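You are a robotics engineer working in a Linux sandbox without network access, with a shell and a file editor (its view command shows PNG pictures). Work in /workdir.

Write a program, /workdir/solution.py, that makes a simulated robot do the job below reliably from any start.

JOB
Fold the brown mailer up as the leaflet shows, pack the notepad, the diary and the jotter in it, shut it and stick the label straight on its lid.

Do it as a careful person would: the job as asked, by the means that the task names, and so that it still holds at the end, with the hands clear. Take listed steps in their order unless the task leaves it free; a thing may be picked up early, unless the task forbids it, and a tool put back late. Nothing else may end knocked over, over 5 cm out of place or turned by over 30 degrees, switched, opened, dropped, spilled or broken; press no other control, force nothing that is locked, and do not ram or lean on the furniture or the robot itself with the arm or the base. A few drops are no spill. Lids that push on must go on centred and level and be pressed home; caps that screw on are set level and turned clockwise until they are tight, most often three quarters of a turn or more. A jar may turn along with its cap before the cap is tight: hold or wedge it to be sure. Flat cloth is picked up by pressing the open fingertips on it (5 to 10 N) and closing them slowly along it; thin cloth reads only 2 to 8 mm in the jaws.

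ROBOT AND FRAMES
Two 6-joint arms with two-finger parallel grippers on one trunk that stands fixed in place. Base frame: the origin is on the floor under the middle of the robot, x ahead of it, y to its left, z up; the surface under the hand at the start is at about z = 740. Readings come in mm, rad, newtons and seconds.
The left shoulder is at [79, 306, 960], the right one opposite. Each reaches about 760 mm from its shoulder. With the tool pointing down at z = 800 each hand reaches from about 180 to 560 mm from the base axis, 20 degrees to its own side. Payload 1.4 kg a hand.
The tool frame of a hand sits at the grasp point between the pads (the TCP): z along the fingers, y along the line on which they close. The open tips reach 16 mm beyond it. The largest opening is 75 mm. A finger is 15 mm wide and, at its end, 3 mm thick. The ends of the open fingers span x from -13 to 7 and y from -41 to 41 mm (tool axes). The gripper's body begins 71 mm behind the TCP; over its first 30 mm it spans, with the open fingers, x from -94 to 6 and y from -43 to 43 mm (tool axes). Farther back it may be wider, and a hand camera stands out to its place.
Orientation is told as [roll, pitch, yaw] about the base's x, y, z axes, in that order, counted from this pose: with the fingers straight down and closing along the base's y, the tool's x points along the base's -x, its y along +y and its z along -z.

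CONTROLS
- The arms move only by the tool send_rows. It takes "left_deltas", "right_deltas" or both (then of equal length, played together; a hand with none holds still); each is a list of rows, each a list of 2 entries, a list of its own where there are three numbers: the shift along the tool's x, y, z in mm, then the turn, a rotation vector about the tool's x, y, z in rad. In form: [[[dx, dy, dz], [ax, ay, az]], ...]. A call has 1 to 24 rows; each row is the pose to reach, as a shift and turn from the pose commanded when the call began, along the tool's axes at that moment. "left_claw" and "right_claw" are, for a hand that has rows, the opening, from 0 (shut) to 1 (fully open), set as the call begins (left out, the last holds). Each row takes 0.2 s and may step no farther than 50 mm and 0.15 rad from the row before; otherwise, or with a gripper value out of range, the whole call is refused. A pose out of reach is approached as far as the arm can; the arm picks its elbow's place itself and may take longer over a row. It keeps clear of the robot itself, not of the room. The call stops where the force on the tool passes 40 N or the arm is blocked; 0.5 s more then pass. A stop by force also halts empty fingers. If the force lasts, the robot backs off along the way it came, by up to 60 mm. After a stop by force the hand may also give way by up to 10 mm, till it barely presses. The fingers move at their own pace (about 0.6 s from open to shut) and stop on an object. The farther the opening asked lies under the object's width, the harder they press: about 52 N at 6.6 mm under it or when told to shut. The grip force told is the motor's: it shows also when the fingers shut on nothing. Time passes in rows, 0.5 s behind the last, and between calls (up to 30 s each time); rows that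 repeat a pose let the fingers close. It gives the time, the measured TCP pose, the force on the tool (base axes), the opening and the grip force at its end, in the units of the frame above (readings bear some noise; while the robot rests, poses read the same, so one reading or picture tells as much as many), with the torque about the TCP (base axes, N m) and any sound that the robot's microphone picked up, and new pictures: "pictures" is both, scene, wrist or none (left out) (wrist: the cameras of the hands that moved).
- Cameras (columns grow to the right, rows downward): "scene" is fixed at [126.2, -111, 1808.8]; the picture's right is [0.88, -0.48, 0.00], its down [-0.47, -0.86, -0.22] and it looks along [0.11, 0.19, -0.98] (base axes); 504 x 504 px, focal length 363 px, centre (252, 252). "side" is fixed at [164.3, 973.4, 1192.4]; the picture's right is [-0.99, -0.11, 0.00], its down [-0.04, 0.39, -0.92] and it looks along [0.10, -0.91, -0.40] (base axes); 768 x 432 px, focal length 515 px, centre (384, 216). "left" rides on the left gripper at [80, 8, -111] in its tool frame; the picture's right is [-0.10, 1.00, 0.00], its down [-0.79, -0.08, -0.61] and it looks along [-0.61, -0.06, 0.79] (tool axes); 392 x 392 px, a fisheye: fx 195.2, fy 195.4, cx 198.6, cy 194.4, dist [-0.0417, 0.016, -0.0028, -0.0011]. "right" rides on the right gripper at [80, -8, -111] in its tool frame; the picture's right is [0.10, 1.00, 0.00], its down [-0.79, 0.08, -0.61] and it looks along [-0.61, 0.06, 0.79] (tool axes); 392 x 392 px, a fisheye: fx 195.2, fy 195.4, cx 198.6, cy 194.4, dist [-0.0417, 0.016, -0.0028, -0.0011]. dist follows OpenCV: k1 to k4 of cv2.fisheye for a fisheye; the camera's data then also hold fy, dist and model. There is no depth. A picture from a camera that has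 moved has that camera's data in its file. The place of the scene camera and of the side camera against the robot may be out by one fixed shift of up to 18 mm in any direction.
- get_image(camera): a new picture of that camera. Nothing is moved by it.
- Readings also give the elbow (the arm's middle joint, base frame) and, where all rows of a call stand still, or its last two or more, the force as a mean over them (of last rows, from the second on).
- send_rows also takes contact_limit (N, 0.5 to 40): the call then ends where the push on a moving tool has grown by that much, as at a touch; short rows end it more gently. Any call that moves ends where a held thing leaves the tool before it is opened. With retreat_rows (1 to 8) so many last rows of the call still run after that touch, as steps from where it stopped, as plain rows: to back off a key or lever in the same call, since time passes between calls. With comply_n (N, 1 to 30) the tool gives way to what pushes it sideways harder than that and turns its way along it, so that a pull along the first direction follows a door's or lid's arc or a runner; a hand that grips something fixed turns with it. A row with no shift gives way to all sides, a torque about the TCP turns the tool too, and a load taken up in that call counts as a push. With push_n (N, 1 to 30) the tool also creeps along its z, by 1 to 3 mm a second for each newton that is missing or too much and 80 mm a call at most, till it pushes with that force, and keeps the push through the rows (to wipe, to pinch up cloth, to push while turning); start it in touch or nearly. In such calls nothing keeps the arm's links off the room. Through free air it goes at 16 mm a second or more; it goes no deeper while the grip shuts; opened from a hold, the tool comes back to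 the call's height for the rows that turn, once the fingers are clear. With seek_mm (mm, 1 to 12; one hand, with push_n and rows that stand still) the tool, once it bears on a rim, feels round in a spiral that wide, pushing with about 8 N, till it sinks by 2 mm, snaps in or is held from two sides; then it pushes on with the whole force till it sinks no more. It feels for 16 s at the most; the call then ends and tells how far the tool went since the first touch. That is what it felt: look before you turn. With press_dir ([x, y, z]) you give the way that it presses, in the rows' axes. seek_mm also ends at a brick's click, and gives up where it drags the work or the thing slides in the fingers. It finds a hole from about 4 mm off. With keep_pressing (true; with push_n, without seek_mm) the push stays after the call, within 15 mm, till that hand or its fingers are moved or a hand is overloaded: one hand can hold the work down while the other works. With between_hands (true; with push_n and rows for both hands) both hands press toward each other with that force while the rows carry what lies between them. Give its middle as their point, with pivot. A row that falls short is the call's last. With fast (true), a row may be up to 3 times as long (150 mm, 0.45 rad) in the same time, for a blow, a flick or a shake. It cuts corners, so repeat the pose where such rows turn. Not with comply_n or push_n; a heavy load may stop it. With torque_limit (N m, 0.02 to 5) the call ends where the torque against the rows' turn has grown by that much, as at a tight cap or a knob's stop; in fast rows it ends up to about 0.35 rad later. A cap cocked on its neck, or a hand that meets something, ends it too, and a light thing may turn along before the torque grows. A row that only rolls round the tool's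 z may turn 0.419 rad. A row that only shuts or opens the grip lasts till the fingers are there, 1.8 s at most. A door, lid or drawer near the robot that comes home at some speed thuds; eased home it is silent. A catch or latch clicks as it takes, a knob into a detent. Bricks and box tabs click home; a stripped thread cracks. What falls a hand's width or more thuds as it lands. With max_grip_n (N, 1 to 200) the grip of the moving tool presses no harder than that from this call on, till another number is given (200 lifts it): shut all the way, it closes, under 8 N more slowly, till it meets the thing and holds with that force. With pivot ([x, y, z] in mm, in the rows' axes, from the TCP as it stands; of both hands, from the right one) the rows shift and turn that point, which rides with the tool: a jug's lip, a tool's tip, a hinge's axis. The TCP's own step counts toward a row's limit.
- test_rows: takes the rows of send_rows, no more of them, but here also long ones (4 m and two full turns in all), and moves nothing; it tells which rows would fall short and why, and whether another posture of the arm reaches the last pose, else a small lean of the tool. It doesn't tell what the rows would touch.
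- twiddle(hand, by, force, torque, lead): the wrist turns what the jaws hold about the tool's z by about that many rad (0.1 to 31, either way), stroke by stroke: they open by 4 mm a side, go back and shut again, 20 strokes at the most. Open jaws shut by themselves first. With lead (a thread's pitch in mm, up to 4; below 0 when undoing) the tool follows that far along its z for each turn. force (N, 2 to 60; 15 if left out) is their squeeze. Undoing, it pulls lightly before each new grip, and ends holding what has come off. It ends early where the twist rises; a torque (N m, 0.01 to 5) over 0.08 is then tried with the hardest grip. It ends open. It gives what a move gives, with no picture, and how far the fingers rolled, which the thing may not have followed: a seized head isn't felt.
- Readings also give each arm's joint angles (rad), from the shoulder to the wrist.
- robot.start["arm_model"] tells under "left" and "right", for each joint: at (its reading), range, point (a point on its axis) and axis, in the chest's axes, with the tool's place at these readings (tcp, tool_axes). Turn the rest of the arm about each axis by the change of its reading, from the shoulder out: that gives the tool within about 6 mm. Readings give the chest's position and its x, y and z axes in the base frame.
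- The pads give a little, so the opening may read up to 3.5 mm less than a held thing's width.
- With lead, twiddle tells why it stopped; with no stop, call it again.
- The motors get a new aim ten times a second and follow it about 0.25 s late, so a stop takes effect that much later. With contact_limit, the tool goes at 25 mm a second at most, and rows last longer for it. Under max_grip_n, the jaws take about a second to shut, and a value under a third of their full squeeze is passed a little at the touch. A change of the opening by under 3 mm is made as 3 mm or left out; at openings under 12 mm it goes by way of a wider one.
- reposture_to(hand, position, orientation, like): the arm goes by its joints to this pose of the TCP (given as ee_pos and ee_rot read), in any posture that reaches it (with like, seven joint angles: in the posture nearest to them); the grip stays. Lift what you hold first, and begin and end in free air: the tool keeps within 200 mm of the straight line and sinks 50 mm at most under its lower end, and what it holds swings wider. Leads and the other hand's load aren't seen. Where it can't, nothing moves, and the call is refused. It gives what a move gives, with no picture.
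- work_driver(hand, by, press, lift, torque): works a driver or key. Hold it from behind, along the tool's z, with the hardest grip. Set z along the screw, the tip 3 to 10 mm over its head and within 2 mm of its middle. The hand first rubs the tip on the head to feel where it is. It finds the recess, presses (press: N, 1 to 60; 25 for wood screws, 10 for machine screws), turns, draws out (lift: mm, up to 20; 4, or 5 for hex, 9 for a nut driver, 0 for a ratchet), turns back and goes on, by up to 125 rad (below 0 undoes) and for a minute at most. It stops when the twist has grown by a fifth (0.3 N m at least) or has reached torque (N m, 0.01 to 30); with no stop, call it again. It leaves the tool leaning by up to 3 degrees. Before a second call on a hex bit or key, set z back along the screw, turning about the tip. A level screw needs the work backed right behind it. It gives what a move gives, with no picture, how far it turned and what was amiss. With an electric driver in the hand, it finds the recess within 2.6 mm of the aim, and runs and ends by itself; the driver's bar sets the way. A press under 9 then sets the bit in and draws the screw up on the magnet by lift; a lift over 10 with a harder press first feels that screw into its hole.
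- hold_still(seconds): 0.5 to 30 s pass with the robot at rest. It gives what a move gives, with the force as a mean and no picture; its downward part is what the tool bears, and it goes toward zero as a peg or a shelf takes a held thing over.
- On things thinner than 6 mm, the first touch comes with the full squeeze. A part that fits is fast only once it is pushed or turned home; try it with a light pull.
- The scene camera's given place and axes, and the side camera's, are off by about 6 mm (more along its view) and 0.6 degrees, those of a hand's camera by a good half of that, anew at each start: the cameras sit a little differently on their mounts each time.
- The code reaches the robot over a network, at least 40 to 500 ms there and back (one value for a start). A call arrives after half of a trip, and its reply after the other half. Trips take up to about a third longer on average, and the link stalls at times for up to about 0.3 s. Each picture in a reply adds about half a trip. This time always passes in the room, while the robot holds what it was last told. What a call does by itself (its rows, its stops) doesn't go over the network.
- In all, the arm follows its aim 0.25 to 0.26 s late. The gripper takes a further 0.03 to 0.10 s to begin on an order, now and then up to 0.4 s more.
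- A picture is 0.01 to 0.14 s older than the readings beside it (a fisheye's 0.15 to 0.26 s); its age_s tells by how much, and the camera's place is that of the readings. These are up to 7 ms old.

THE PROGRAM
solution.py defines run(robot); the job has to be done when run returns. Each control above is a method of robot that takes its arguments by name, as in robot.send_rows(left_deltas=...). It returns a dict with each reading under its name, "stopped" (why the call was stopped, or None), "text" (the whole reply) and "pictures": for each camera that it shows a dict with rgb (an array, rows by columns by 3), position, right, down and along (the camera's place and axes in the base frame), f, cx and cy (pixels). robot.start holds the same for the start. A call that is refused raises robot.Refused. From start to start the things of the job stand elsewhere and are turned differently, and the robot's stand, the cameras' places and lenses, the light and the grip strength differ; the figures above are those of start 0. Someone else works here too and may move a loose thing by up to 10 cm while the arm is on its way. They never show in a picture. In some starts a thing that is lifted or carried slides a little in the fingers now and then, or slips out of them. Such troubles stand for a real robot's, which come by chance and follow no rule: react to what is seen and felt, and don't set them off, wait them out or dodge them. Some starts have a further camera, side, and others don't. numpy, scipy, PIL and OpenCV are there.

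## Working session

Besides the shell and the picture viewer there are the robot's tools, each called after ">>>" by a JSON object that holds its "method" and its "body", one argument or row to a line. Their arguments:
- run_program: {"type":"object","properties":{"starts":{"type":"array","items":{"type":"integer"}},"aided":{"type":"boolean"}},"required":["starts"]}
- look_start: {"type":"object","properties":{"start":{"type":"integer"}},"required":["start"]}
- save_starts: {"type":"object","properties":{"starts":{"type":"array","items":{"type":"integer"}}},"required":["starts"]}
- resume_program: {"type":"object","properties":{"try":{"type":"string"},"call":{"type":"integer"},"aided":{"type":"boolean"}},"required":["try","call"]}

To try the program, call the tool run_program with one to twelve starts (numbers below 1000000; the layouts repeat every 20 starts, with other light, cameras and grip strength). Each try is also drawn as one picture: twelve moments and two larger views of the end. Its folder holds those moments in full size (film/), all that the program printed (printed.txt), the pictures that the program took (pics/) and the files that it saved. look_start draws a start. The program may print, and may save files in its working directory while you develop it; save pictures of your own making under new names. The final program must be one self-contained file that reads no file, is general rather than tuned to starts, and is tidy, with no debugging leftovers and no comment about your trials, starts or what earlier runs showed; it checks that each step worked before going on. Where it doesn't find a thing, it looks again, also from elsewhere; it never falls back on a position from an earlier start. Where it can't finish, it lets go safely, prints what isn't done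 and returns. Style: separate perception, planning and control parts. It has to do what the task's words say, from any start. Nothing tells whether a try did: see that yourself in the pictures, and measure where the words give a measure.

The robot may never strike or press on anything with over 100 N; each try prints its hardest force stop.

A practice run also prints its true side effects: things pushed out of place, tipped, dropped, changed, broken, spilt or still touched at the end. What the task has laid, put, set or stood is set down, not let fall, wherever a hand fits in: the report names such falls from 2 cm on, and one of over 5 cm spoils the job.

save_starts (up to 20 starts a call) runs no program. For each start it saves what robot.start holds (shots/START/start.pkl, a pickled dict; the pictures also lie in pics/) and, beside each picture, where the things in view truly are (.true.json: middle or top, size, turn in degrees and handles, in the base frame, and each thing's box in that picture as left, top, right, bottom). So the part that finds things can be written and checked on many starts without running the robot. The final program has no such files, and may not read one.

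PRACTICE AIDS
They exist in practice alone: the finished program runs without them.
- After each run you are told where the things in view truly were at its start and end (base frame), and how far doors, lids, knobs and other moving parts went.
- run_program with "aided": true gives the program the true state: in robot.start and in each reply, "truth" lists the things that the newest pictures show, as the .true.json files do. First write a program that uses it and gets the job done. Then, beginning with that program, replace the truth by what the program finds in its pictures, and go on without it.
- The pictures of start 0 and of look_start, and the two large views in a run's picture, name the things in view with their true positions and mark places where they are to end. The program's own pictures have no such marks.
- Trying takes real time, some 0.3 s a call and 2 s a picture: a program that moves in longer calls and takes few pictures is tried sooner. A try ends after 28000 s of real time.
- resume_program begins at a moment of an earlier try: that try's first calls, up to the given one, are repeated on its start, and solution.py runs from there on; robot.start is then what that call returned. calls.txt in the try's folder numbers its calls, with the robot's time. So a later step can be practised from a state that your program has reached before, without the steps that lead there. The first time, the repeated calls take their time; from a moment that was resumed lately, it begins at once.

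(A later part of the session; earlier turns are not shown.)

```bash
cd /workdir; cat src/a_geometry.py src/b_arm.py src/e_control.py
```

```text
"""Fold a roll-end mailer, pack three books into it, shut it and label it.

Lengths are in mm and angles in degrees unless a name says otherwise.  The
mailer's frame has its origin under the middle of the floor panel, u toward
the lid, v to the left and z up.
"""
import re

import cv2
import numpy as np
from scipy import ndimage
from scipy.optimize import least_squares
from scipy.spatial.transform import Rotation

# =============================================================================
# Geometry
# =============================================================================

TABLE_Z = 740.0
HANDS = ("left", "right")
SIDE = {"left": 1, "right": -1}
OTHER = {"left": "right", "right": "left"}
TOOL_DOWN = np.diag([-1.0, 1.0, -1.0])


def vec(*a):
    return np.array(a, float)


def unit(v):
    return np.asarray(v, float) / np.linalg.norm(v)


def rot(w):
    """Rotation matrix of a rotation vector (rad)."""
    x, y, z = w
    angle = (x * x + y * y + z * z) ** 0.5
    if angle < 1e-12:
        return np.eye(3)
    k = np.array([[0, -z, y], [z, 0, -x], [-y, x, 0]]) / angle
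    return np.eye(3) + np.sin(angle) * k + (1 - np.cos(angle)) * (k @ k)


def rotvec(matrix):
    return Rotation.from_matrix(matrix).as_rotvec()


def rx(deg):
    return rot((np.radians(deg), 0, 0))


def ry(deg):
    return rot((0, np.radians(deg), 0))


def rz(deg):
    return rot((0, 0, np.radians(deg)))


def wrap(deg, period=360.0):
    return (deg + period / 2) % period - period / 2


class Pose:
    """A rigid motion: a rotation R, then a shift p."""

    def __init__(self, p=(0, 0, 0), R=None):
        self.p = np.array(p, float)
        self.R = np.eye(3) if R is None else R

    def __matmul__(self, other):
        return Pose(self.p + self.R @ other.p, self.R @ other.R)

    def __call__(self, points):
        return np.asarray(points, float) @ self.R.T + self.p

    def inv(self):
        return Pose(-self.R.T @ self.p, self.R.T)

    def shifted(self, d):
        return Pose(self.p + d, self.R)

    def toward(self, other, share):
        turn = rotvec(self.R.T @ other.R)
        return Pose(self.p + share * (other.p - self.p), self.R @ rot(share * turn))

    def gap(self, other):
        """Distance (mm) and angle (rad) to another pose."""
        return np.linalg.norm(other.p - self.p), np.linalg.norm(rotvec(self.R.T @ other.R))

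    @property
    def yaw(self):
        return np.degrees(np.arctan2(self.R[1, 0], self.R[0, 0]))


def on_table(x, y, yaw):
    return Pose((x, y, TABLE_Z), rz(yaw))


# ---- The die-cut blank ------------------------------------------------------

CARD = 3.0


def arc(u, v, radius, start, end, n=6):
    return [(u + radius * np.cos(a), v + radius * np.sin(a)) for a in np.radians(np.linspace(start, end, n))]


def both_sides(half):
    return half + [(u, -v) for u, v in reversed(half)]


def die_cut():
    """name -> (parent, a point of its crease, the crease's axis, outline), parents first."""
    panels = {
        "floor": (None, None, None, both_sides([(-59, 108.2), (59, 108.2)])),
        "front": ("floor", (-59, 0), (0, 1),
                  both_sides([(-106.5, 0.01), (-107.8, 5), (-111.5, 8.7), (-116.5, 10), (-116.5, 105), (-59, 105)])),
        "back": ("floor", (59, 0), (0, -1), both_sides([(59, 105), (117, 105)])),
        "lid": ("back", (117, 0), (0, -1), both_sides([(117, 97.5), (231, 97.5)])),
        "tuck": ("lid", (231, 0), (0, -1), both_sides([(231, 92.5)] + arc(263.5, 72.5, 20, 90, 0))),
    }
    ear = [(61.5, 105), (61.5, 155), (65, 159.5), (100, 159.5), (114, 135), (115, 105)]
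    flaps = {
        "front ear": ("front", 105, [(-u, v) for u, v in ear]),
        "back ear": ("back", 105, ear),
        "outer": ("floor", 108.2, [(-59, 108.2), (-59, 166.3), (59, 166.3), (59, 108.2)]),
        "top": ("outer", 166.3, [(-56, 166.3), (-56, 173.2), (56, 173.2), (56, 166.3)]),
        "inner": ("top", 173.2, [(-56, 173.2), (-53, 228.5), (53, 228.5), (56, 173.2)]),
        "wing": ("lid", 97.5, [(119.5, 97.5), (125, 113), (135, 126), (150, 137), (169, 146), (207.5, 146),
                               (225, 97.5)]),
    }
    for hand, s in SIDE.items():
        for name, (parent, v, outline) in flaps.items():
            parent = f"{hand} {parent}" if parent in flaps else parent
            panels[f"{hand} {name}"] = (parent, (0, s * v), (s, 0), [(a, s * b) for a, b in outline])
    return panels


PANELS = die_cut()
CREASES = [name for name in PANELS if name != "floor"]


def panel_poses(folds):
    """Where each panel's flat coordinates go, in the mailer's frame, at these crease angles."""
    poses = {}
    for name, (parent, point, axis, _) in PANELS.items():
        if parent is None:
            poses[name] = Pose()
            continue
        R = rot(np.radians(folds.get(name, 0.0)) * vec(*axis, 0))
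        pivot = vec(*point, CARD / 2)
        poses[name] = poses[parent] @ Pose(pivot - R @ pivot, R)
    return poses


def outline_samples(outline, spacing):
    """Points along a polygon, with the outward normal at each."""
    corners = np.array(outline, float)
    following = np.roll(corners, -1, 0)
    sense = np.sign(np.sum(corners[:, 0] * following[:, 1] - corners[:, 1] * following[:, 0]))
    points, normals = [], []
    for a, b in zip(corners, following):
        length = np.linalg.norm(b - a)
        count = int(round(length / spacing))
        for i in range(count):
            points.append(a + (b - a) * (i + 0.5) / count)
            normals.append(sense * vec(b[1] - a[1], a[0] - b[0]) / length)
    return np.array(points), np.array(normals)


# =============================================================================
# The arm's model
# =============================================================================

JOINTS = [0, 1, 3, 4, 5, 6]                                  # the third listed joint is a dummy
STIFFNESS = vec(80, 80, 80, 12, 12, 12)                      # N m / rad
FRICTION = np.radians([0.26, 0.75, 0.55, 0.42, 0.44, 0.40])  # how far a moving joint trails its aim
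TIP = vec(2, 0, 16)                                          # the shut fingertips in the tool's frame
FULL_OPENING = 75.0


def camera_mount(hand):
    s = SIDE[hand]
    axes = np.column_stack([(-0.097 * s, 0.9953, 0), (-0.7875, -0.0767 * s, -0.6115), (-0.6086, -0.0595 * s, 0.7913)])
    return Pose((80.3, 7.9 * s, -111.3), Rotation.from_matrix(axes).as_matrix())


def nudge(x):
    """A small rigid motion from three shifts and three turns."""
    return Pose(x[:3], rot(np.radians(x[3:6])))


class ArmModel:
    """Kinematics of one arm, as its motors tell it and, after calibration, as it truly is.

    errors: joint offsets (6), camera mount (6), arm base (6), sag under gravity (5).
    """

    ERROR_MEAN = np.r_[np.zeros(16), -0.8, 0, 0.05, 0.04, 0.25, 0.5, 0.4]
    ERROR_SIGMA = np.r_[[1.5] * 6, [3.0] * 3, [0.4] * 3, [4.0] * 3, 1.0, 1.5, 0.5, 0.03, 0.05, 0.15, 0.4, 0.3]

    def __init__(self, start, hand):
        model = start["arm_model"][hand]
        chest = Pose(start["chest position"], np.array(start["chest axes"], float).T)
        self.at = np.array(model["at"])[JOINTS]
        self.low, self.high = np.array(model["range"])[JOINTS].T
        self.points = chest(np.array(model["point"])[JOINTS])
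        self.axes = np.array([unit(a) for a in np.array(model["axis"])[JOINTS]]) @ chest.R.T
        self.home = chest @ Pose(model["tcp"], Rotation.from_matrix(np.array(model["tool_axes"]).T).as_matrix())
        self.mount = camera_mount(hand)
        self.errors = self.ERROR_MEAN.copy()

    def chain(self, q):
        """The tool's pose, and a point on and the direction of each joint's axis."""
        R, shift = np.eye(3), np.zeros(3)
        points, axes = np.empty((6, 3)), np.empty((6, 3))
        for i in range(6):
            points[i], axes[i] = R @ self.points[i] + shift, R @ self.axes[i]
            R = R @ rot(self.axes[i] * (q[i] - self.at[i]))
            shift = points[i] - R @ self.points[i]
        return Pose(shift, R) @ self.home, points, axes

    def told(self, q):
        return self.chain(q)[0]

    def gravity_torque(self, q):
        tool, points, axes = self.chain(q)
        centres = np.array([points[0], (points[1] + points[2]) / 2, (points[2] + points[3]) / 2,
                            points[4], points[5], tool((-40, 0, -85))])
        weights = np.triu(np.ones((6, 6))) * vec(0, 1.3, 1.0, 0.45, 0.4, 0.7) * 9.81e-3
        lever = weights @ centres - weights.sum(1)[:, None] * points
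        return lever[:, 0] * axes[:, 1] - lever[:, 1] * axes[:, 0]

    def true(self, q, errors=None, torque=None):
        e = self.errors if errors is None else errors
        torque = self.gravity_torque(q) if torque is None else torque
        sag = np.r_[0, e[18:22] * torque[1:5], e[22] * np.tanh(torque[5] / 0.05)]
        base = Pose(self.points[0]) @ nudge(e[12:18]) @ Pose(-self.points[0])
        return base @ self.told(q + np.radians(e[:6] + sag))

    def camera(self, q, errors=None, torque=None):
        e = self.errors if errors is None else errors
        return self.true(q, e, torque) @ self.mount @ nudge(e[6:12])

    def solve(self, target, seed, forward=None, margin=0.0):
        """Joint angles that bring the tool to a pose, and what is left over (mm)."""
        q = np.array(seed, float)
        for _ in range(40):
            tool, points, axes = self.chain(q)
            now = forward(q) if forward else tool
            miss = np.r_[target.p - now.p, 200 * rotvec(target.R @ now.R.T)]
            if np.linalg.norm(miss) < 0.05:
                break
            J = np.hstack([np.cross(axes, tool.p - points), 200 * axes]).T
            step = J.T @ np.linalg.solve(J @ J.T + 25 * np.eye(6), miss)
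            q = np.clip(q + step * min(1.0, 0.4 / np.abs(step).max()), self.low + margin, self.high - margin)
        return q, np.linalg.norm(miss)

    def give(self, q, aim):
        """How far the soft joints must be aimed beyond q to exert the aim's force and torque."""
        tool, points, axes = self.chain(q)
        return (np.cross(axes, tool(aim.point) - points) @ aim.force + axes @ aim.torque) * 1e-3 / STIFFNESS


def hand_axes(yaw=0.0, forward=0.0, left=0.0):
    """The tool turned by yaw about the vertical, its fingers then swung forward and to the left."""
    swing = np.radians(vec(left, -forward, 0))
    return rot(swing) @ rz(yaw) @ TOOL_DOWN


class Aim:
    """Where a point of the tool shall be, how the tool is turned, and what force it shall exert there."""

    torque = np.zeros(3)

    def __init__(self, place, R, force=(0, 0, 0), point=TIP, torque=(0, 0, 0)):
        self.place, self.R = np.array(place, float), R
        self.force, self.point, self.torque = (np.array(a, float) for a in (force, point, torque))

    @property
    def pose(self):
        return Pose(self.place - self.R @ self.point, self.R)

    def toward(self, other, share):
        here = Pose(self.pose(other.point), self.R).toward(Pose(other.place, other.R), share)
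        return Aim(here.p, here.R, self.force + share * (other.force - self.force), other.point,
                   self.torque + share * (other.torque - self.torque))

    def shifted(self, d, force=None):
        return Aim(self.place + d, self.R, self.force if force is None else force, self.point)


# =============================================================================
# Control
# =============================================================================

class Failed(Exception):
    """A step did not work."""


class Blocked(Failed):
    """A move was stopped or fell short."""


class Arm:
    """One arm's state: what was read last, what is aimed at and what was commanded for it."""

    def __init__(self, start, hand):
        self.hand = hand
        self.model = ArmModel(start, hand)
        self.q = self.model.at.copy()
        self.read(start)
        self.restart()

    def read(self, reply):
        h = self.hand
        R = Rotation.from_euler("xyz", reply[f"{h}_ee_rot"]).as_matrix() @ TOOL_DOWN
        self.reading = Pose(reply[f"{h}_ee_pos"], R)
        self.q = self.model.solve(self.reading, np.array(reply[f"{h}_joint angles"])[JOINTS])[0]
        self.width = reply[f"{h}_width"]
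        self.force = np.array(reply[f"{h}_ft_force"], float)

    def restart(self):
        """Take the arm's present place as its aim and its command."""
        self.command = self.reading
        self.aim_q, self.slack = self.q.copy(), np.zeros(6)
        self.aim = Aim(self.tip(), self.pose.R)

    @property
    def pose(self):
        return self.model.true(self.q)

    def tip(self, point=TIP):
        return self.pose(point)

    def commands(self, aims):
        """For each aim: the joints it needs, the lead against their friction, and the pose to command."""
        q, slack, out = self.aim_q, self.slack, []
        for aim in aims:
            new, miss = self.model.solve(aim.pose, q, self.model.true, margin=0.02)
            if miss > 3:
                raise Blocked(f"the {self.hand} hand cannot reach {aim.place.round()}")
            slack = np.clip(slack + (new - q) / np.radians(0.2), -1, 1)
            q = new
            joints = q + FRICTION * slack + self.model.give(q, aim)
            out.append((aim, q, slack, self.model.told(np.clip(joints, self.model.low, self.model.high))))
        return out


class Rig:
    """Both arms, moved by true poses and forces."""

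    ROW_TIME, ROW_SHIFT, ROW_TURN, ROWS = 0.2, 48.0, 0.145, 24

    def __init__(self, robot):
        self.robot = robot
        self.arms = {hand: Arm(robot.start, hand) for hand in HANDS}
        self.cameras = set(robot.start["pictures"])
        self.heard = ""

    def __getitem__(self, hand):
        return self.arms[hand]

    def picture(self, camera):
        return Picture(camera, self.robot.get_image(camera=camera)["pictures"][camera])

    def move(self, paths, speed=200.0, claws=None, rest=0, **options):
        """Run the hands together through their lists of aims; claws are openings in mm."""
        paths = {h: p if isinstance(p, list) else [p] for h, p in paths.items()}
        rows = self._rows(paths, speed)
        plan = {h: self[h].commands(aims + aims[-1:] * rest) for h, aims in rows.items()}
        self._send(plan, claws or {}, options)

    def grip(self, hand, opening, rows=3, **options):
        arm = self[hand]
        self._send({hand: [(arm.aim, arm.aim_q, arm.slack, arm.command)] * rows}, {hand: opening}, options)

    def settle(self, hands, tolerance=1.0, tries=3):
        """Work off what friction has left between hands in free air and their aims."""
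        for attempt in range(tries):
            plan = {}
            for arm in (self[h] for h in hands):
                if np.linalg.norm(arm.tip(arm.aim.point) - arm.aim.place) < tolerance:
                    continue
                left = arm.aim_q - arm.q
                ahead = arm.model.solve(arm.command, arm.q)[0] - arm.q
                lead = np.where(np.sign(ahead) == np.sign(left), np.abs(ahead), 0.9 * FRICTION)
                lead = np.clip(lead, 0.7 * FRICTION, 2.0 * FRICTION) * np.sign(left)
                lead = np.where(np.abs(left) > np.radians(0.07), lead, 0.0)
                plan[arm.hand] = [(arm.aim, arm.aim_q, np.clip(lead / FRICTION, -1, 1),
                                   arm.model.told(arm.aim_q + lead))] * 2
            if not plan:
                return
            self._send(plan, {}, {})

    def _rows(self, paths, speed):
        rows = {h: [] for h in paths}
        now = {h: self[h].aim for h in paths}
        for leg in range(max(map(len, paths.values()))):
            goals = {h: path[min(leg, len(path) - 1)] for h, path in paths.items()}
            count = 1
            for h, goal in goals.items():
                shift, turn = Pose(now[h].pose(goal.point), now[h].R).gap(Pose(goal.place, goal.R))
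                count = max(count, shift / min(speed * self.ROW_TIME, 40.0), turn / 0.12,
                            np.linalg.norm(goal.force - now[h].force) / 3.0)
            count = int(np.ceil(count))
            for h, goal in goals.items():
                rows[h] += [now[h].toward(goal, (i + 1) / count) for i in range(count)]
            now = goals
        return rows

    def _split_long_rows(self, plan):
        last = {h: self[h].command for h in plan}
        out = {h: [] for h in plan}
        for row in zip(*plan.values()):
            row = dict(zip(plan, row))
            gaps = np.array([last[h].gap(row[h][3]) for h in plan])
            count = max(1, int(np.ceil((gaps / (self.ROW_SHIFT, self.ROW_TURN)).max())))
            for h in plan:
                out[h] += [row[h][:3] + (last[h].toward(row[h][3], (i + 1) / count),) for i in range(count)]
                last[h] = row[h][3]
        return out

    def _send(self, plan, claws, options):
        plan = self._split_long_rows(plan)
        self.heard = ""
        for first in range(0, len(next(iter(plan.values()))), self.ROWS):
            call = dict(options)
            for h, rows in plan.items():
                steps = [self[h].command.inv() @ row[3] for row in rows[first:first + self.ROWS]]
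                call[f"{h}_deltas"] = [[s.p.tolist(), rotvec(s.R).tolist()] for s in steps]
                if h in claws:
                    call[f"{h}_claw"] = float(np.clip(claws[h] / FULL_OPENING, 0, 1))
            reply = self.robot.send_rows(**call)
            self.heard += reply["text"]
            for arm in self.arms.values():
                arm.read(reply)
            if reply["stopped"] or "out of reach" in reply["text"]:
                for h in plan:
                    self[h].restart()
                raise Blocked(reply["stopped"] or re.search(r".*out of reach.*", reply["text"]).group())
            for h, rows in plan.items():
                arm = self[h]
                arm.aim, arm.aim_q, arm.slack, arm.command = rows[first:first + self.ROWS][-1]
```

```bash
cd /workdir; cat src/g_job.py
```

```text
# =============================================================================
# The job
# =============================================================================

OUTER_PAD = TIP + (0, FULL_OPENING / 2, 0)


class Job:
    def __init__(self, robot):
        self.rig = Rig(robot)
        self.calibration = None
        self.box = None
        self.folds = {}

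    def aim(self, hand, place, turn=(0, 0, 0), force=(0, 0, 0), point=TIP, torque=(0, 0, 0), frame=None):
        """An aim in the mailer's frame, told for the left hand and mirrored for the right.

        turn: the yaw, then how far the fingers swing forward and inward.
        """
        s = SIDE[hand]
        mirror = vec(1, s, 1)
        frame = frame or self.box
        return Aim(frame(mirror * place), frame.R @ hand_axes(s * turn[0], turn[1], -s * turn[2]),
                   self.box.R @ (mirror * force), mirror * point, self.box.R @ (s * mirror * torque))

    def here(self, hand):
        arm = self.rig[hand]
        return self.box.inv()(arm.tip(arm.aim.point)) * (1, SIDE[hand], 1)

    def survey(self):
        rig = self.rig
        self.box = on_table(340, 0, 0)
        rig.move({h: self.aim(h, (-20, 340, 200)) for h in HANDS})
        blank = find_blank([rig.picture(c) for c in ("scene", "left", "right")])
        self.calibration = Calibration({h: rig[h].model for h in HANDS}, blank)
        for camera in rig.cameras - set(HANDS):
            self.calibration.add(rig.picture(camera))
        self.box = on_table(340, 0.6 * blank.p[1], 0)
        for view in (((0, 150, 130), (0, 0, 0)), ((-20, 130, 110), (-70, 0, 35)), ((70, 130, 110), (-25, 25, 20)),
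                     ((10, 130, 100), (30, 0, 40)), ((-30, 190, 110), (-50, -10, 5)), ((30, 100, 100), (0, 10, 15))):
            rig.move({h: self.aim(h, *view) for h in HANDS}, rest=1, claws=dict.fromkeys(HANDS, 0))
            for hand in HANDS:
                self.calibration.add(rig.picture(hand))
        self.box = self.calibration.mailer
        for view in (((20, 110, 25), (-45, 15, 25)), ((0, 90, 20), (0, 0, 10))):
            rig.move({h: self.aim(h, *view) for h in HANDS}, rest=1)
            for hand in HANDS:
                self.calibration.add(rig.picture(hand))
        self.box = self.calibration.mailer

    def touch(self, spots):
        """Set fingertips down gently; spots maps a hand to (place, turn, point)."""
        for rise, speed in ((9, 100), (-3, 15)):
            self.rig.move({h: self.aim(h, vec(*place) + (0, 0, rise), turn, point=point)
                           for h, (place, turn, point) in spots.items()}, speed=speed, rest=int(rise < 0))

    def press(self, hands, newtons):
        rig = self.rig
        rig.move({h: Aim(rig[h].tip(rig[h].aim.point), rig[h].aim.R, (0, 0, -newtons), rig[h].aim.point)
                  for h in hands})

    def lift_off(self, hands, rise=30):
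        aims = {h: self.rig[h].aim for h in hands}
        self.rig.move({h: [a.shifted(0, (0, 0, 0)), a.shifted((0, 0, rise), (0, 0, 0))] for h, a in aims.items()})

    def drag(self, goal):
        rig = self.rig
        self.touch({h: ((0, 90, CARD), (0, 0, 10), TIP) for h in HANDS})
        self.press(HANDS, 6)
        paths = {}
        for h in HANDS:
            aim = rig[h].aim
            local = self.box.inv()(aim.place)
            places = [self.box.toward(goal, s)(local) for s in np.linspace(0, 1, 6)]
            paths[h] = [Aim(b, aim.R, aim.force + 2.0 * unit(b - a)) for a, b in zip(places, places[1:])]
        rig.move(paths, speed=60, rest=1)
        self.lift_off(HANDS, 60)
        self.box = goal

    def relocate(self, cameras):
        pictures = [self.rig.picture(c) for c in cameras]
        poses = [self.calibration.camera(p) for p in pictures]
        box = self.box
        state = lambda x: (poses, box @ Pose((x[0], x[1], 0), rz(x[2])), self.folds)
        x, _, matched, drawn = fit_edges(pictures, state, (15, 15, 6), [24, 16, 10, 6, 3, 2, 2])
        self.box = state(x)[1]
        return matched, drawn

    def hold(self, hand, place, turn, newtons=24):
        self.touch({hand: (place, turn, TIP)})
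        self.press([hand], newtons)

    def braced(self, hand, aims, share=0.8, pull=0.0):
        """The working hand's aims, and the other hand's, which holds the blank against them."""
        holder = self.rig[OTHER[hand]].aim
        return {hand: aims,
                OTHER[hand]: [holder.shifted(0, (*(-share * a.force - pull * self.box.R[:, 0])[:2], holder.force[2]))
                              for a in aims]}

    def pry(self, hand, edge, out, radius, turn, point, preload, resist, angle):
        """Lift a flap off the table by the friction of one fingertip pushed against its edge."""
        rig, edge, out, up = self.rig, vec(*edge), vec(*out), vec(0, 0, 1)
        self.touch({hand: (edge + 6 * out, turn, point)})
        start = self.here(hand)
        start += out * ((edge - start) @ out - 2)
        rig.move(self.braced(hand, [self.aim(hand, start, turn, -f * out - 3.5 * up, point) for f in (5, 5, preload)]),
                 speed=10, rest=1)
        crease = self.here(hand) - radius * out
        aims = []
        for rise in np.r_[0, 0, np.cumsum(np.minimum(np.linspace(0.8, 5, 40), 3.0))]:
            a = min(rise / radius, np.radians(angle))
            radial, tangent = np.cos(a) * out + np.sin(a) * up, np.cos(a) * up - np.sin(a) * out
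            aims.append(self.aim(hand, crease + radius * radial, turn,
                                 -preload * radial + resist * min(rise / 6, 1) * tangent, point))
            if a >= np.radians(angle):
                break
        rig.move(self.braced(hand, aims))
        slipped = (self.here(hand) - crease) @ radial < radius - 8
        rig.move(self.braced(hand, [aims[-1].shifted(0, (0, 0, 0)),
                                    self.aim(hand, crease + (radius + 18) * radial, turn, point=point)]), speed=100)
        return not slipped

    def tipped(self, tilt):
        """The mailer's pose when its floor is raised by tilt about the back crease."""
        return self.box @ Pose((59, 0, 0), ry(tilt)) @ Pose((-59, 0, 0))

    def wall(self, name, angle=None, tilt=0.0):
        """The frame in which the front or back wall, at this crease angle, stands upright."""
        angle = self.folds[name] if angle is None else angle
        return self.tipped(tilt) @ panel_poses({name: angle})[name] @ panel_poses({name: 90})[name].inv()

    def on_lid(self, hand, angle, radius, v, turn, moment=0.0, inward=0.0, gap=1.5, point=TIP):
        """A fingertip on the lid's outer face while the back wall stands at this angle."""
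        radial, tangent = ry(-angle)[:, 0], ry(-angle)[:, 2]
        return self.aim(hand, vec(59, v, CARD / 2) + radius * radial - gap * tangent, turn,
                        moment / radius * tangent - inward * radial, point)

    def raise_back_wall(self, hand):
        rig, holder = self.rig, OTHER[hand]
        flat, held = (0, 0, 60), (-90, 25, 25)
        rig.move({hand: self.aim(hand, (185, 165, 40), flat, point=OUTER_PAD),
                  holder: self.aim(holder, (-42, 0, 50), held)}, claws={hand: FULL_OPENING, holder: 0})
        self.hold(holder, (-42, 0, CARD), held, 22)
        rig.move({hand: [self.aim(hand, place, flat, point=OUTER_PAD) for place in ((185, 160, 6), (185, 135, 5))]},
                 speed=50)
        rig.move(self.braced(hand, [self.aim(hand, (185, v, 5), flat, force, OUTER_PAD) for v, force in (
            (115, (0, -2, 1)), (98, (0, -2.5, 1.5)), (82, (0, -2.5, 1.5)))]), speed=30, rest=1)
        sweep = []
        for angle, radius, moment, v in ((8, 125, 250, 82), (15, 123, 400, 82), (30, 120, 420, 82), (45, 118, 420, 82),
                                         (60, 116, 420, 82), (75, 116, 420, 82), (90, 116, 400, 82), (107, 116, 380, 82),
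                                         (90, 120, 200, 82), (70, 124, 50, 82), (50, 128, 0, 82), (42, 128, 0, 175)):
            sweep.append(self.on_lid(hand, angle, radius, v, flat, moment, point=OUTER_PAD))
            sweep[-1].R = sweep[-1].R @ rz(SIDE[hand] * min(angle, 90))
        rig.move(self.braced(hand, sweep), speed=100, rest=1)

    def tip_back(self, hand):
        rig, turn = self.rig, (-90, 25, 35)
        self.lift_off([OTHER[hand]], 60)
        rig.move({hand: [self.aim(hand, (60, 200, 160), (-45, 10, 45)), self.aim(hand, (0, 170, 175), turn),
                         self.aim(hand, (10, 60, 175), turn)],
                  OTHER[hand]: self.aim(OTHER[hand], (-50, 260, 170), (-90, 20, 15))})
        rig.move({hand: [self.on_lid(hand, angle, 175, 60, turn, gap=-4) for angle in (85, 68, 50, 35, 22)]},
                 speed=120, rest=1)

    def raise_front_wall(self, hand, goal):
        rig, other, turn, grip = self.rig, OTHER[hand], (-90, 0, 20), (-59, 60, 34)
        self.locate()
        tilt = self.tilt
        rig.move({hand: self.aim(hand, (-59, 70, 85), turn, frame=self.wall("front", 0, tilt))}, claws={hand: 45})
        rig.move({hand: self.aim(hand, grip, turn, frame=self.wall("front", 0, tilt))}, speed=80, rest=1)
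        rig.grip(hand, 0, 8, max_grip_n=30)
        self.note("pinched")
        aim = rig[other].aim
        rig.move({other: [aim.shifted(self.box.R @ (0, 60 * SIDE[other], 40)),
                          self.aim(other, (60, 250, 150), (-60, 10, 40))]})
        steps = [(tilt * (1 - share), 100 * share) for share in (0.2, 0.5, 0.8, 1.0)]
        rig.move({hand: [self.aim(hand, grip, turn, (0, 0, -7), frame=self.wall("front", angle, rise))
                         for rise, angle in steps]}, speed=80, rest=1)
        self.note("folded")
        self.locate()
        start, aims = self.box, []
        grip = self.here(hand)
        for share in (0, 0.5, 1):
            self.box = start.toward(goal, share)
            aims.append(self.aim(hand, (-59, grip[1], grip[2] + 2), turn))
        rig.move({hand: aims + [self.aim(hand, (-59, grip[1], grip[2]), turn, (0, 0, -3))]}, speed=80, rest=1)
        self.locate()

    def on_front_wall(self, hand, angle, force=(0, 0, 0), rise=0.0, tilt=0.0, at=(36, 34)):
        return self.aim(hand, (-59, at[0], at[1] + rise), (-90, 0, 42), force, frame=self.wall("front", angle, tilt))

    def overfold_front_wall(self, hand):
        """Press the front wall nearly flat, so that it springs back to upright."""
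        rig, holder, held, turn = self.rig, OTHER[hand], (-90, 0, 42), (0, 0, 25)

        def on(angle, moment=0.0, gap=2.0):
            radial, tangent = ry(angle)[:, 0] * -1, ry(angle)[:, 2]
            return self.aim(hand, vec(-59, 20, CARD / 2) + 47 * radial - gap * tangent, turn,
                            moment / 47 * (tangent - 0.3 * radial))

        rig.move({holder: [self.aim(holder, (-10, 80, 90), held), self.aim(holder, (25, 55, 50), held)],
                  hand: [self.aim(hand, (-90, 130, 150), turn), self.aim(hand, (-120, 40, 100), turn)]},
                 claws=dict.fromkeys(HANDS, 0))
        self.hold(holder, (25, 55, CARD), held, 22)
        rig.move({hand: self.aim(hand, (-120, 20, 42), turn)})
        rig.move(self.braced(hand, [on(*step) for step in (
            (60, 0, 20), (75, 200, 14), (90, 400, 12), (110, 450, 9), (130, 500, 5), (145, 750), (157, 1050),
            (164, 1300))]), speed=80, rest=2)
        self.note("flat")
        rig.move(self.braced(hand, [on(*step) for step in ((160, 600), (145, 400, 3), (125, 250, 5), (105, 80, 10),
                                                           (90, 0, 25), (90, 0, 45))]), speed=80)
        self.note("front")

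    def astride_lid(self, hand, angle, radius, v, opening, force=(0, 0, 0)):
        """The fork about the lid's side edge, its rear finger at the lid's outer face."""
        aim = self.on_lid(hand, angle, radius, v, (0, 0, 62), point=TIP + (0, opening / 2, 0))
        aim.R = aim.R @ rz(SIDE[hand] * min(angle, 90))
        aim.force = self.box.R @ force
        return aim

    def take_lid(self, hand):
        """Pinch the lid from the side and hold the back wall upright by it."""
        rig, start = self.rig, self.folds["back"] - 9
        rig.move({hand: [self.aim(hand, (60, 200, 170), (-30, 0, 50)), self.astride_lid(hand, start, 122, 175, 56)]},
                 claws={hand: 56})
        rig.move({hand: self.astride_lid(hand, start, 120, 80, 56)}, speed=100)
        self.note("astride")
        rig.move(self.braced(hand, [self.astride_lid(hand, angle, 108, 80, 56, push * ry(-angle)[:, 2])
                                    for angle, push in ((start + 12, 0.5), (75, 2), (90, 3))]), speed=100)
        rig.move({hand: [self.astride_lid(hand, 90, 108, 80, opening, (-3, 0, 0)) for opening in (28, 3)]},
                 claws={hand: 0}, rest=5, max_grip_n=50)
        self.note("pinched")
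        rig.move({hand: self.astride_lid(hand, 90, 108, 80, 3, (-5, 0, -23))}, rest=1)
        self.note("pressed")

    def take_front_wall(self, hand):
        rig, angle = self.rig, self.folds["front"]
        rig.move({hand: [self.aim(hand, (-40, 130, 130), (-45, 10, 35)), self.on_front_wall(hand, angle, rise=50)]},
                 claws={hand: 30})
        rig.move({hand: self.on_front_wall(hand, angle)}, speed=80, rest=1)
        rig.grip(hand, 0, 7, max_grip_n=45)
        rig.move({hand: [self.on_front_wall(hand, angle, (0, 0, -8)), self.on_front_wall(hand, 90, (0, 0, -8))]}, rest=1)

    def on_ear(self, hand, name, angle, push=0.0):
        """A fingertip on the outer face of the ear of the front or back wall."""
        s, t = (1 if name == "back" else -1), np.radians(angle)
        radial, tangent = vec(-s * np.sin(t), np.cos(t), 0), vec(-s * np.cos(t), -np.sin(t), 0)
        lean = self.box.inv() @ self.wall(name, self.folds[name] - np.interp(angle, (90, 170), (0, 7 + 7 * s)) / 2)
        if name == "back":
            turn = (0, np.interp(angle, (0, 95, 120), (10, 20, 22)), np.interp(angle, (20, 70, 160), (45, 38, 15)))
            gap = np.interp(angle, (0, 90, 150), (6, 2, 6))
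        else:
            turn = (50, np.interp(angle, (-40, 0), (0, 5)), np.interp(angle, (-40, 95), (10, 25)))
            gap = 5
        return self.aim(hand, lean(vec(59 * s, 105, 32) + 39 * radial - gap * tangent), turn, push * lean.R @ tangent)

    def by(self, hand, aim, d, force=None):
        """An aim shifted along the mailer's axes, told for the left hand and mirrored for the right."""
        return aim.shifted(self.box.R @ (vec(1, SIDE[hand], 1) * d), force)

    def fold_ear(self, hand, name):
        rig, start = self.rig, min(self.folds.get(f"{hand} {name} ear", 0.0), 0.0)
        if name == "back":
            first = self.aim(hand, (75 + 58 * np.cos(np.radians(self.folds["back"])), 142, 20), (0, 12, 45))
            approach = ((0, 45, 110), (0, 42, 40))
        else:
            first, approach = self.on_ear(hand, name, start - 22), ((0, 0, 70),)
        sweep = [self.on_ear(hand, name, angle, np.interp(angle - start, (0, 30, 100, 170), (0, 1.0, 1.6, 2.2)))
                 for angle in np.linspace(start, 176 if name == 'back' else 160, 9)]
        rig.move({hand: [self.by(hand, first, d) for d in approach]}, claws={hand: 0})
        rig.move({hand: [first] + sweep}, speed=100, rest=1)
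        self.note("ear")
        back = [self.on_ear(hand, name, angle) for angle in (145, 125, 105, 85, 65)]
        rig.move({hand: back + [self.by(hand, back[-1], (0, 30, 70))]}, speed=100)

    def nudge_front_wall(self, hand):
        turn = (40, 5, 20)
        self.rig.move({hand: [self.aim(hand, (-85, 90, 110), turn), self.aim(hand, (-85, 60, 45), turn)]}, claws={hand: 0})
        self.rig.move({hand: [self.aim(hand, (-70, 60, 45), turn), self.aim(hand, (-67, 60, 45), turn, (3, 0, 0))]},
                      speed=50, rest=1)
        self.rig.move({hand: [self.aim(hand, (-85, 60, 45), turn), self.aim(hand, (-85, 90, 110), turn)]})

    def carry(self, hand, goal):
        rig, start, aim, aims = self.rig, self.box, self.rig[hand].aim, []
        held = start.inv() @ Pose(rig[hand].tip(), aim.R)
        for share in (0, 0.5, 1):
            pose = start.toward(goal, share) @ held
            aims.append(Aim(pose.p + (0, 0, 3), pose.R))
        rig.move({hand: aims + [aims[-1].shifted((0, 0, -3), (0, 0, -3))]}, speed=80, rest=1)
        self.box = goal

    def hold_floor(self, hand):
        turn = (0, 30, 20)
        self.rig.move({hand: [self.aim(hand, (-15, 130, 140), turn), self.aim(hand, (-14, 50, 90), turn)]}, claws={hand: 0})
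        self.hold(hand, (-14, 50, CARD), turn, 18)

    def on_side(self, hand, angles, radius, u, turn, moment=0.0, drag=0.0, gap=4.5, point=TIP, tilt=0.0):
        """A fingertip on the inner wall's outer face, at the angles of the side's three creases."""
        place = vec(u, 108.2, CARD / 2)
        for angle, length in zip(np.cumsum(angles), (58.1, 6.9, radius)):
            radial, tangent = rx(angle)[:, 1], rx(angle)[:, 2]
            place = place + length * radial
        force = moment / (radius + (65 if angles[1] < 10 else 7)) * (tangent + drag * radial)
        frame = self.box.inv() @ self.tipped(tilt)
        return self.aim(hand, frame(place - gap * tangent), turn, frame.R @ force, point)

    def raise_side(self, hand):
        """Swing the side flap up once, so that it stays half raised and keeps the ears in."""
        rig, holder, low = self.rig, OTHER[hand], (0, 8, 45)
        at = self.here(holder)[1:]
        rig.move({holder: self.on_front_wall(holder, 90, at=at)})
        rig.move({hand: [self.aim(hand, (-30, 245, 130), low), self.aim(hand, (-30, 245, 48), low)],
                  holder: self.on_front_wall(holder, 90, (0, 0, 1), rise=75, at=at)}, speed=120, rest=1)
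        self.note("lifted")
        rig.move({hand: self.aim(hand, (-30, 196, 46), low)}, speed=80)
        sweep = [self.on_side(hand, (angle, 0, 0), 34, u, turn, moment) for angle, u, turn, moment in (
            (30, -28, low, 200), (45, -24, low, 220), (65, -20, (0, 14, 44), 260), (88, -15, (0, 20, 35), 330))]
        rig.move({hand: sweep[0], holder: self.on_front_wall(holder, 90, rise=-1, at=at)}, speed=80)
        rig.move({hand: sweep[0], holder: self.on_front_wall(holder, 90, (0, 0, -18), at=at)}, rest=1)
        self.note("under")
        rig.move(self.braced(hand, sweep), speed=100, rest=1)
        self.note("raised")
        back = [a.shifted(0, (0, 0, 0)) for a in sweep[:0:-1]]
        rig.move(self.braced(hand, back + [self.aim(hand, (-22, 235, 85), low), self.aim(hand, (-22, 220, 170), low)]))

    def let_go(self, hand, opening=30, back=60):
        """Stop pressing, open the fingers and draw them back along themselves."""
        rig = self.rig
        rig.move({hand: rig[hand].aim.shifted(0, (0, 0, 0))}, rest=1)
        rig.grip(hand, opening)
        rig.move({hand: rig[hand].aim.shifted(-back * rig[hand].aim.R[:, 2])})

    def roll_side(self, hand, start, pull=0.0):
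        """Swing the side flap up, roll its inner wall over the ears and click its tabs into the floor."""
        rig, finger, upright = self.rig, TIP - (0, 30, 0), (0, 30, 0)

        def on(angles, radius, turn, *push):
            return self.on_side(hand, angles, radius, -12, turn, *push, point=finger)

        rig.move(self.braced(hand, [self.on_side(hand, (start, 0, 0), 42, -12, (0, 10, 42), 60),
                                    self.on_side(hand, (62, 0, 0), 30, -12, (0, 20, 42), 180)], 0.6, pull), speed=80)
        rig.move(self.braced(hand, [on((88, 3, 3), 22, (0, 28, 35), 300, 0, 4.5)], 0.6, pull), claws={hand: 60}, rest=1)
        self.note("up")
        rig.move(self.braced(hand, [
            on((90, 25, 12), 22, (0, 30, 25), 220, 0.3, 4), on((90, 50, 14), 22, (0, 30, 15), 240, 0.3, 3),
            on((90, 75, 16), 20, (0, 30, 5), 250, 0.4, 2), on((90, 90, 20), 18, upright, 260, 0.4, 1.5),
            self.aim(hand, (-8, 75, 32), upright, (0, 2, -3), finger),
            self.aim(hand, (-8, 76, 25), upright, (0, 2, -2), finger)], 0.6, pull), speed=50, rest=1)
        self.note("down")
        rig.move({hand: self.aim(hand, (-8, 105, 22), upright)}, claws={hand: 0}, rest=5, max_grip_n=200)
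        self.note("squeezed")
        place = self.here(hand)
        rig.move({hand: self.aim(hand, place, upright, (0, 0, -25))}, claws={hand: 0})
        for squeeze in (15, 11):
            rig.grip(hand, 0, 4, max_grip_n=squeeze)
            self.note("slid")
            if "click" in rig.heard:
                return True
        return False

    def behind_flap(self, hand):
        turn = (0, 10, 42)
        self.rig.move({hand: [self.aim(hand, place, turn) for place in ((-25, 200, 150), (-15, 228, 95), (-12, 218, 64))]},
                      claws={hand: 0})

    def under_flap(self, hand, goal):
        """The other hand tilts the mailer by its finished wall, so that a finger gets under the flat flap."""
        rig, holder, finger, low = self.rig, OTHER[hand], TIP, (0, 10, 45)
        rig.move({holder: rig[holder].aim.shifted(0, (0, 0, 0))}, rest=1)
        rig.grip(holder, 25)
        grip = (-5, 105, 30), (0, 25, 0)
        rig.move({holder: self.aim(holder, *grip)}, rest=1)
        rig.grip(holder, 0, 4, max_grip_n=200)
        grip = self.here(holder), grip[1]
        edge = Pose((0, -110 * SIDE[hand], 0))

        def held(roll, force=(0, 0, 0)):
            return self.aim(holder, *grip, force, frame=self.box @ edge @ Pose(R=rx(SIDE[hand] * roll)) @ edge.inv())

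        rig.move({holder: held(0)})
        self.box = goal
        rig.move({holder: [held(0, (0, 0, -2)), held(15, (0, 0, -4))],
                  hand: [self.aim(hand, (-12, 250, 150), low, point=finger),
                         self.aim(hand, (-12, 245, 50), low, point=finger)]}, claws={hand: 0}, rest=1)
        self.note("tilted")
        rig.move({hand: self.aim(hand, (-12, 198, 46), low, point=finger)}, speed=80)
        rig.move({hand: self.on_side(hand, (30, 0, 0), 34, -12, low, 200, point=finger),
                  holder: held(0, (0, 0, -20))}, speed=60, rest=1)
        self.note("under")

    def at_lid_edge(self, hand, u, v, force=(0, 0, 0), finger=0.0, z=103, tilt=72):
        """The fork from the side at the upright lid, closing along u; finger is the offset of the point aimed."""
        aim = self.aim(hand, (u, v, z), (0, 0, tilt), force, TIP + (0, finger, 0))
        aim.R = aim.R @ rz(SIDE[hand] * 90)
        return aim

    def pinch_lid(self, hand):
        rig = self.rig
        rig.move({hand: [self.aim(hand, (20, 190, 170), (-30, 0, 50)), self.at_lid_edge(hand, 57, 165, z=125, tilt=66)]}, claws={hand: 40})
        rig.move({hand: self.at_lid_edge(hand, 58, 78, z=115, tilt=71)}, speed=120)
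        rig.grip(hand, 0, 5, max_grip_n=200)
        rig.move({hand: self.at_lid_edge(hand, 58, 78, (0, 0, -12), z=115, tilt=71)}, rest=1)

    def fold_wing(self, hand):
        """Swing the wing round with one finger, then squeeze it flat on the lid."""
        rig, finger = self.rig, -32

        def on(angle, push, gap, radius=31):
            t = np.radians(angle)
            radial, tangent = vec(-np.sin(t), np.cos(t), 0), vec(-np.cos(t), -np.sin(t), 0)
            u, v, _ = vec(59, 97.5, 0) + radius * radial - gap * tangent
            return self.at_lid_edge(hand, u, v, push * tangent, finger)

        rig.move({hand: [self.at_lid_edge(hand, u, 168, finger=finger) for u in (40, 80)]}, claws={hand: -2 * finger})
        rig.move({hand: self.at_lid_edge(hand, 80, 126, finger=finger)}, speed=120)
        rig.move(self.braced(hand, [on(*step) for step in (
            (0, 0, 8), (25, 2, 5), (50, 2.5, 4), (75, 3, 3), (100, 3, 2), (125, 3, 2), (140, 3, 2))]), speed=80, rest=1)
        self.note("swept")
        rig.move(self.braced(hand, [self.at_lid_edge(hand, 56, 72)]), claws={hand: 0}, rest=5, max_grip_n=200)
        self.note("squeezed")
        rig.move({hand: self.at_lid_edge(hand, 56, 72, (0, 0, -8))}, rest=1)

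    def leave_lid(self, hand, opening=64):
        rig = self.rig
        rig.move({hand: rig[hand].aim.shifted(0, (0, 0, 0))})
        rig.move({hand: [self.at_lid_edge(hand, 42, 78), self.at_lid_edge(hand, 38, 100), self.at_lid_edge(hand, 38, 165, z=130)]},
                 claws={hand: opening}, speed=120)

    def fold_tuck(self, hand):
        """Swing the tuck flap over with one finger, then squeeze it flat on the lid."""
        rig, finger, turn = self.rig, -32, (-90, 0, 45)

        def at(u, z, force=(0, 0, 0), offset=finger):
            return self.aim(hand, (u, -5, z), turn, force, TIP + (0, offset, 0))

        def on(angle, push, gap, radius=42):
            t = np.radians(angle)
            radial, tangent = vec(-np.sin(t), 0, np.cos(t)), vec(-np.cos(t), 0, -np.sin(t))
            u, _, z = vec(59, 0, 173.5) + radius * radial - gap * tangent
            return at(u, z, push * tangent)

        def held(angle, radius=20):
            hinge = Pose((59, 0, 173.5))
            return self.aim(hand, (59, -5, 173.5 + radius), (-90, 0, 32), frame=self.box @ hinge @ Pose(R=ry(-angle)) @ hinge.inv())

        rig.move({hand: [self.aim(hand, (20, 150, 230), (-90, 10, 50)), self.aim(hand, (50, 40, 245), (-90, 5, 45))]},
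                 claws={hand: 45})
        rig.move({hand: held(0)}, speed=100)
        rig.grip(hand, 0, 4, max_grip_n=200)
        rig.move({hand: [held(angle) for angle in (30, 60, 82)]}, rest=1)
        self.note("bent")
        rig.move({hand: held(45)})
        rig.grip(hand, 30, 2)
        rig.move({hand: [held(45, 70), self.by(hand, on(45, 0, 25, 34), (0, 10, 25))]}, claws={hand: -2 * finger})
        self.note("above")
        rig.move(self.braced(hand, [on(*step) for step in (
            (45, 0, 14, 34), (50, 3, 4, 34), (75, 7, 3, 32), (100, 7.5, 2, 30), (125, 7.5, 2, 30))]), speed=60, rest=1)
        self.note("swept")
        rig.move(self.braced(hand, [at(56, 143, (0, 0, -2), 0)]), claws={hand: 0}, rest=5, max_grip_n=200)
        self.note("squeezed")
        rig.move({hand: [at(40, 150, offset=0), at(36, 170, offset=0), at(38, 215, offset=0)]}, claws={hand: 64}, speed=120)

    def on_top(self, hand, angle, moment=0.0, gap=2.0, down=0.0, radius=92):
        """A fingertip on the lid's outer face at the angle of the lid's crease."""
        t = np.radians(angle)
        radial, tangent = vec(-np.sin(t), 0, np.cos(t)), vec(-np.cos(t), 0, -np.sin(t))
        return self.aim(hand, vec(59, -45, 59.5) + radius * radial - gap * tangent, (-90, 0, 40),
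                        moment / radius * (tangent - down * radial))

    def shut_lid(self, hand):
        rig, holder = self.rig, OTHER[hand]
        rig.move({holder: [self.aim(holder, (10, 170, 130), (0, 0, 60)), self.aim(holder, (15, 103, 90), (0, 0, 64))]},
                 claws={holder: 0})
        self.hold(holder, (15, 102, 64), (0, 0, 64), 18)
        self.note("holding")
        rig.move({hand: [self.aim(hand, (50, 170, 210), (-90, 0, 50)), self.by(hand, self.on_top(hand, 0, gap=25), (0, 140, 60))]},
                 claws={hand: 0})
        rig.move({hand: self.on_top(hand, 0, gap=25)}, speed=120)
        rig.move(self.braced(hand, [self.on_top(hand, *step) for step in (
            (0, 0, 14), (3, 200, 12), (15, 300, 6, 0.3), (30, 300, 3, 0.5), (58, 300, 2, 0.7))]), speed=80, rest=1)
        self.note("half")
        rig.move(self.braced(hand, [self.on_top(hand, 40, 100), self.on_top(hand, 25, gap=25)]))
        self.let_go(holder, 0, 60)

    def tuck_in(self, hand):
        rig, guide, turn, front = self.rig, OTHER[hand], (-90, 0, 35), (-90, 28, 35)

        def top(z, newtons=0.0, u=0):
            return self.aim(hand, (u, 20, z), turn, (0, 0, -newtons))

        def at(u, newtons=0.0):
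            return self.aim(guide, (u, 35, 72), front, (newtons, 0, 0))

        rig.move({hand: top(185), guide: [self.aim(guide, (-70, 150, 120), (-60, 20, 45)), at(-85)]}, rest=1)
        self.note("ready")
        rig.move({hand: [top(150), top(125, 2), top(106, 4), top(104, 4), top(88, 5), top(80, 6)],
                  guide: [at(-85), at(-85), at(-75), at(-47, 2), at(-47, 2), at(-50, 1)]}, speed=80, rest=1)
        self.note("in")
        rig.move({hand: [top(78, 6), top(62, 16, -10)], guide: self.by(guide, at(-85), (0, 0, 15))}, speed=60, rest=2)
        self.note("shut")
        self.lift_off([hand], 90)

    def note(self, tag):
        pass
```

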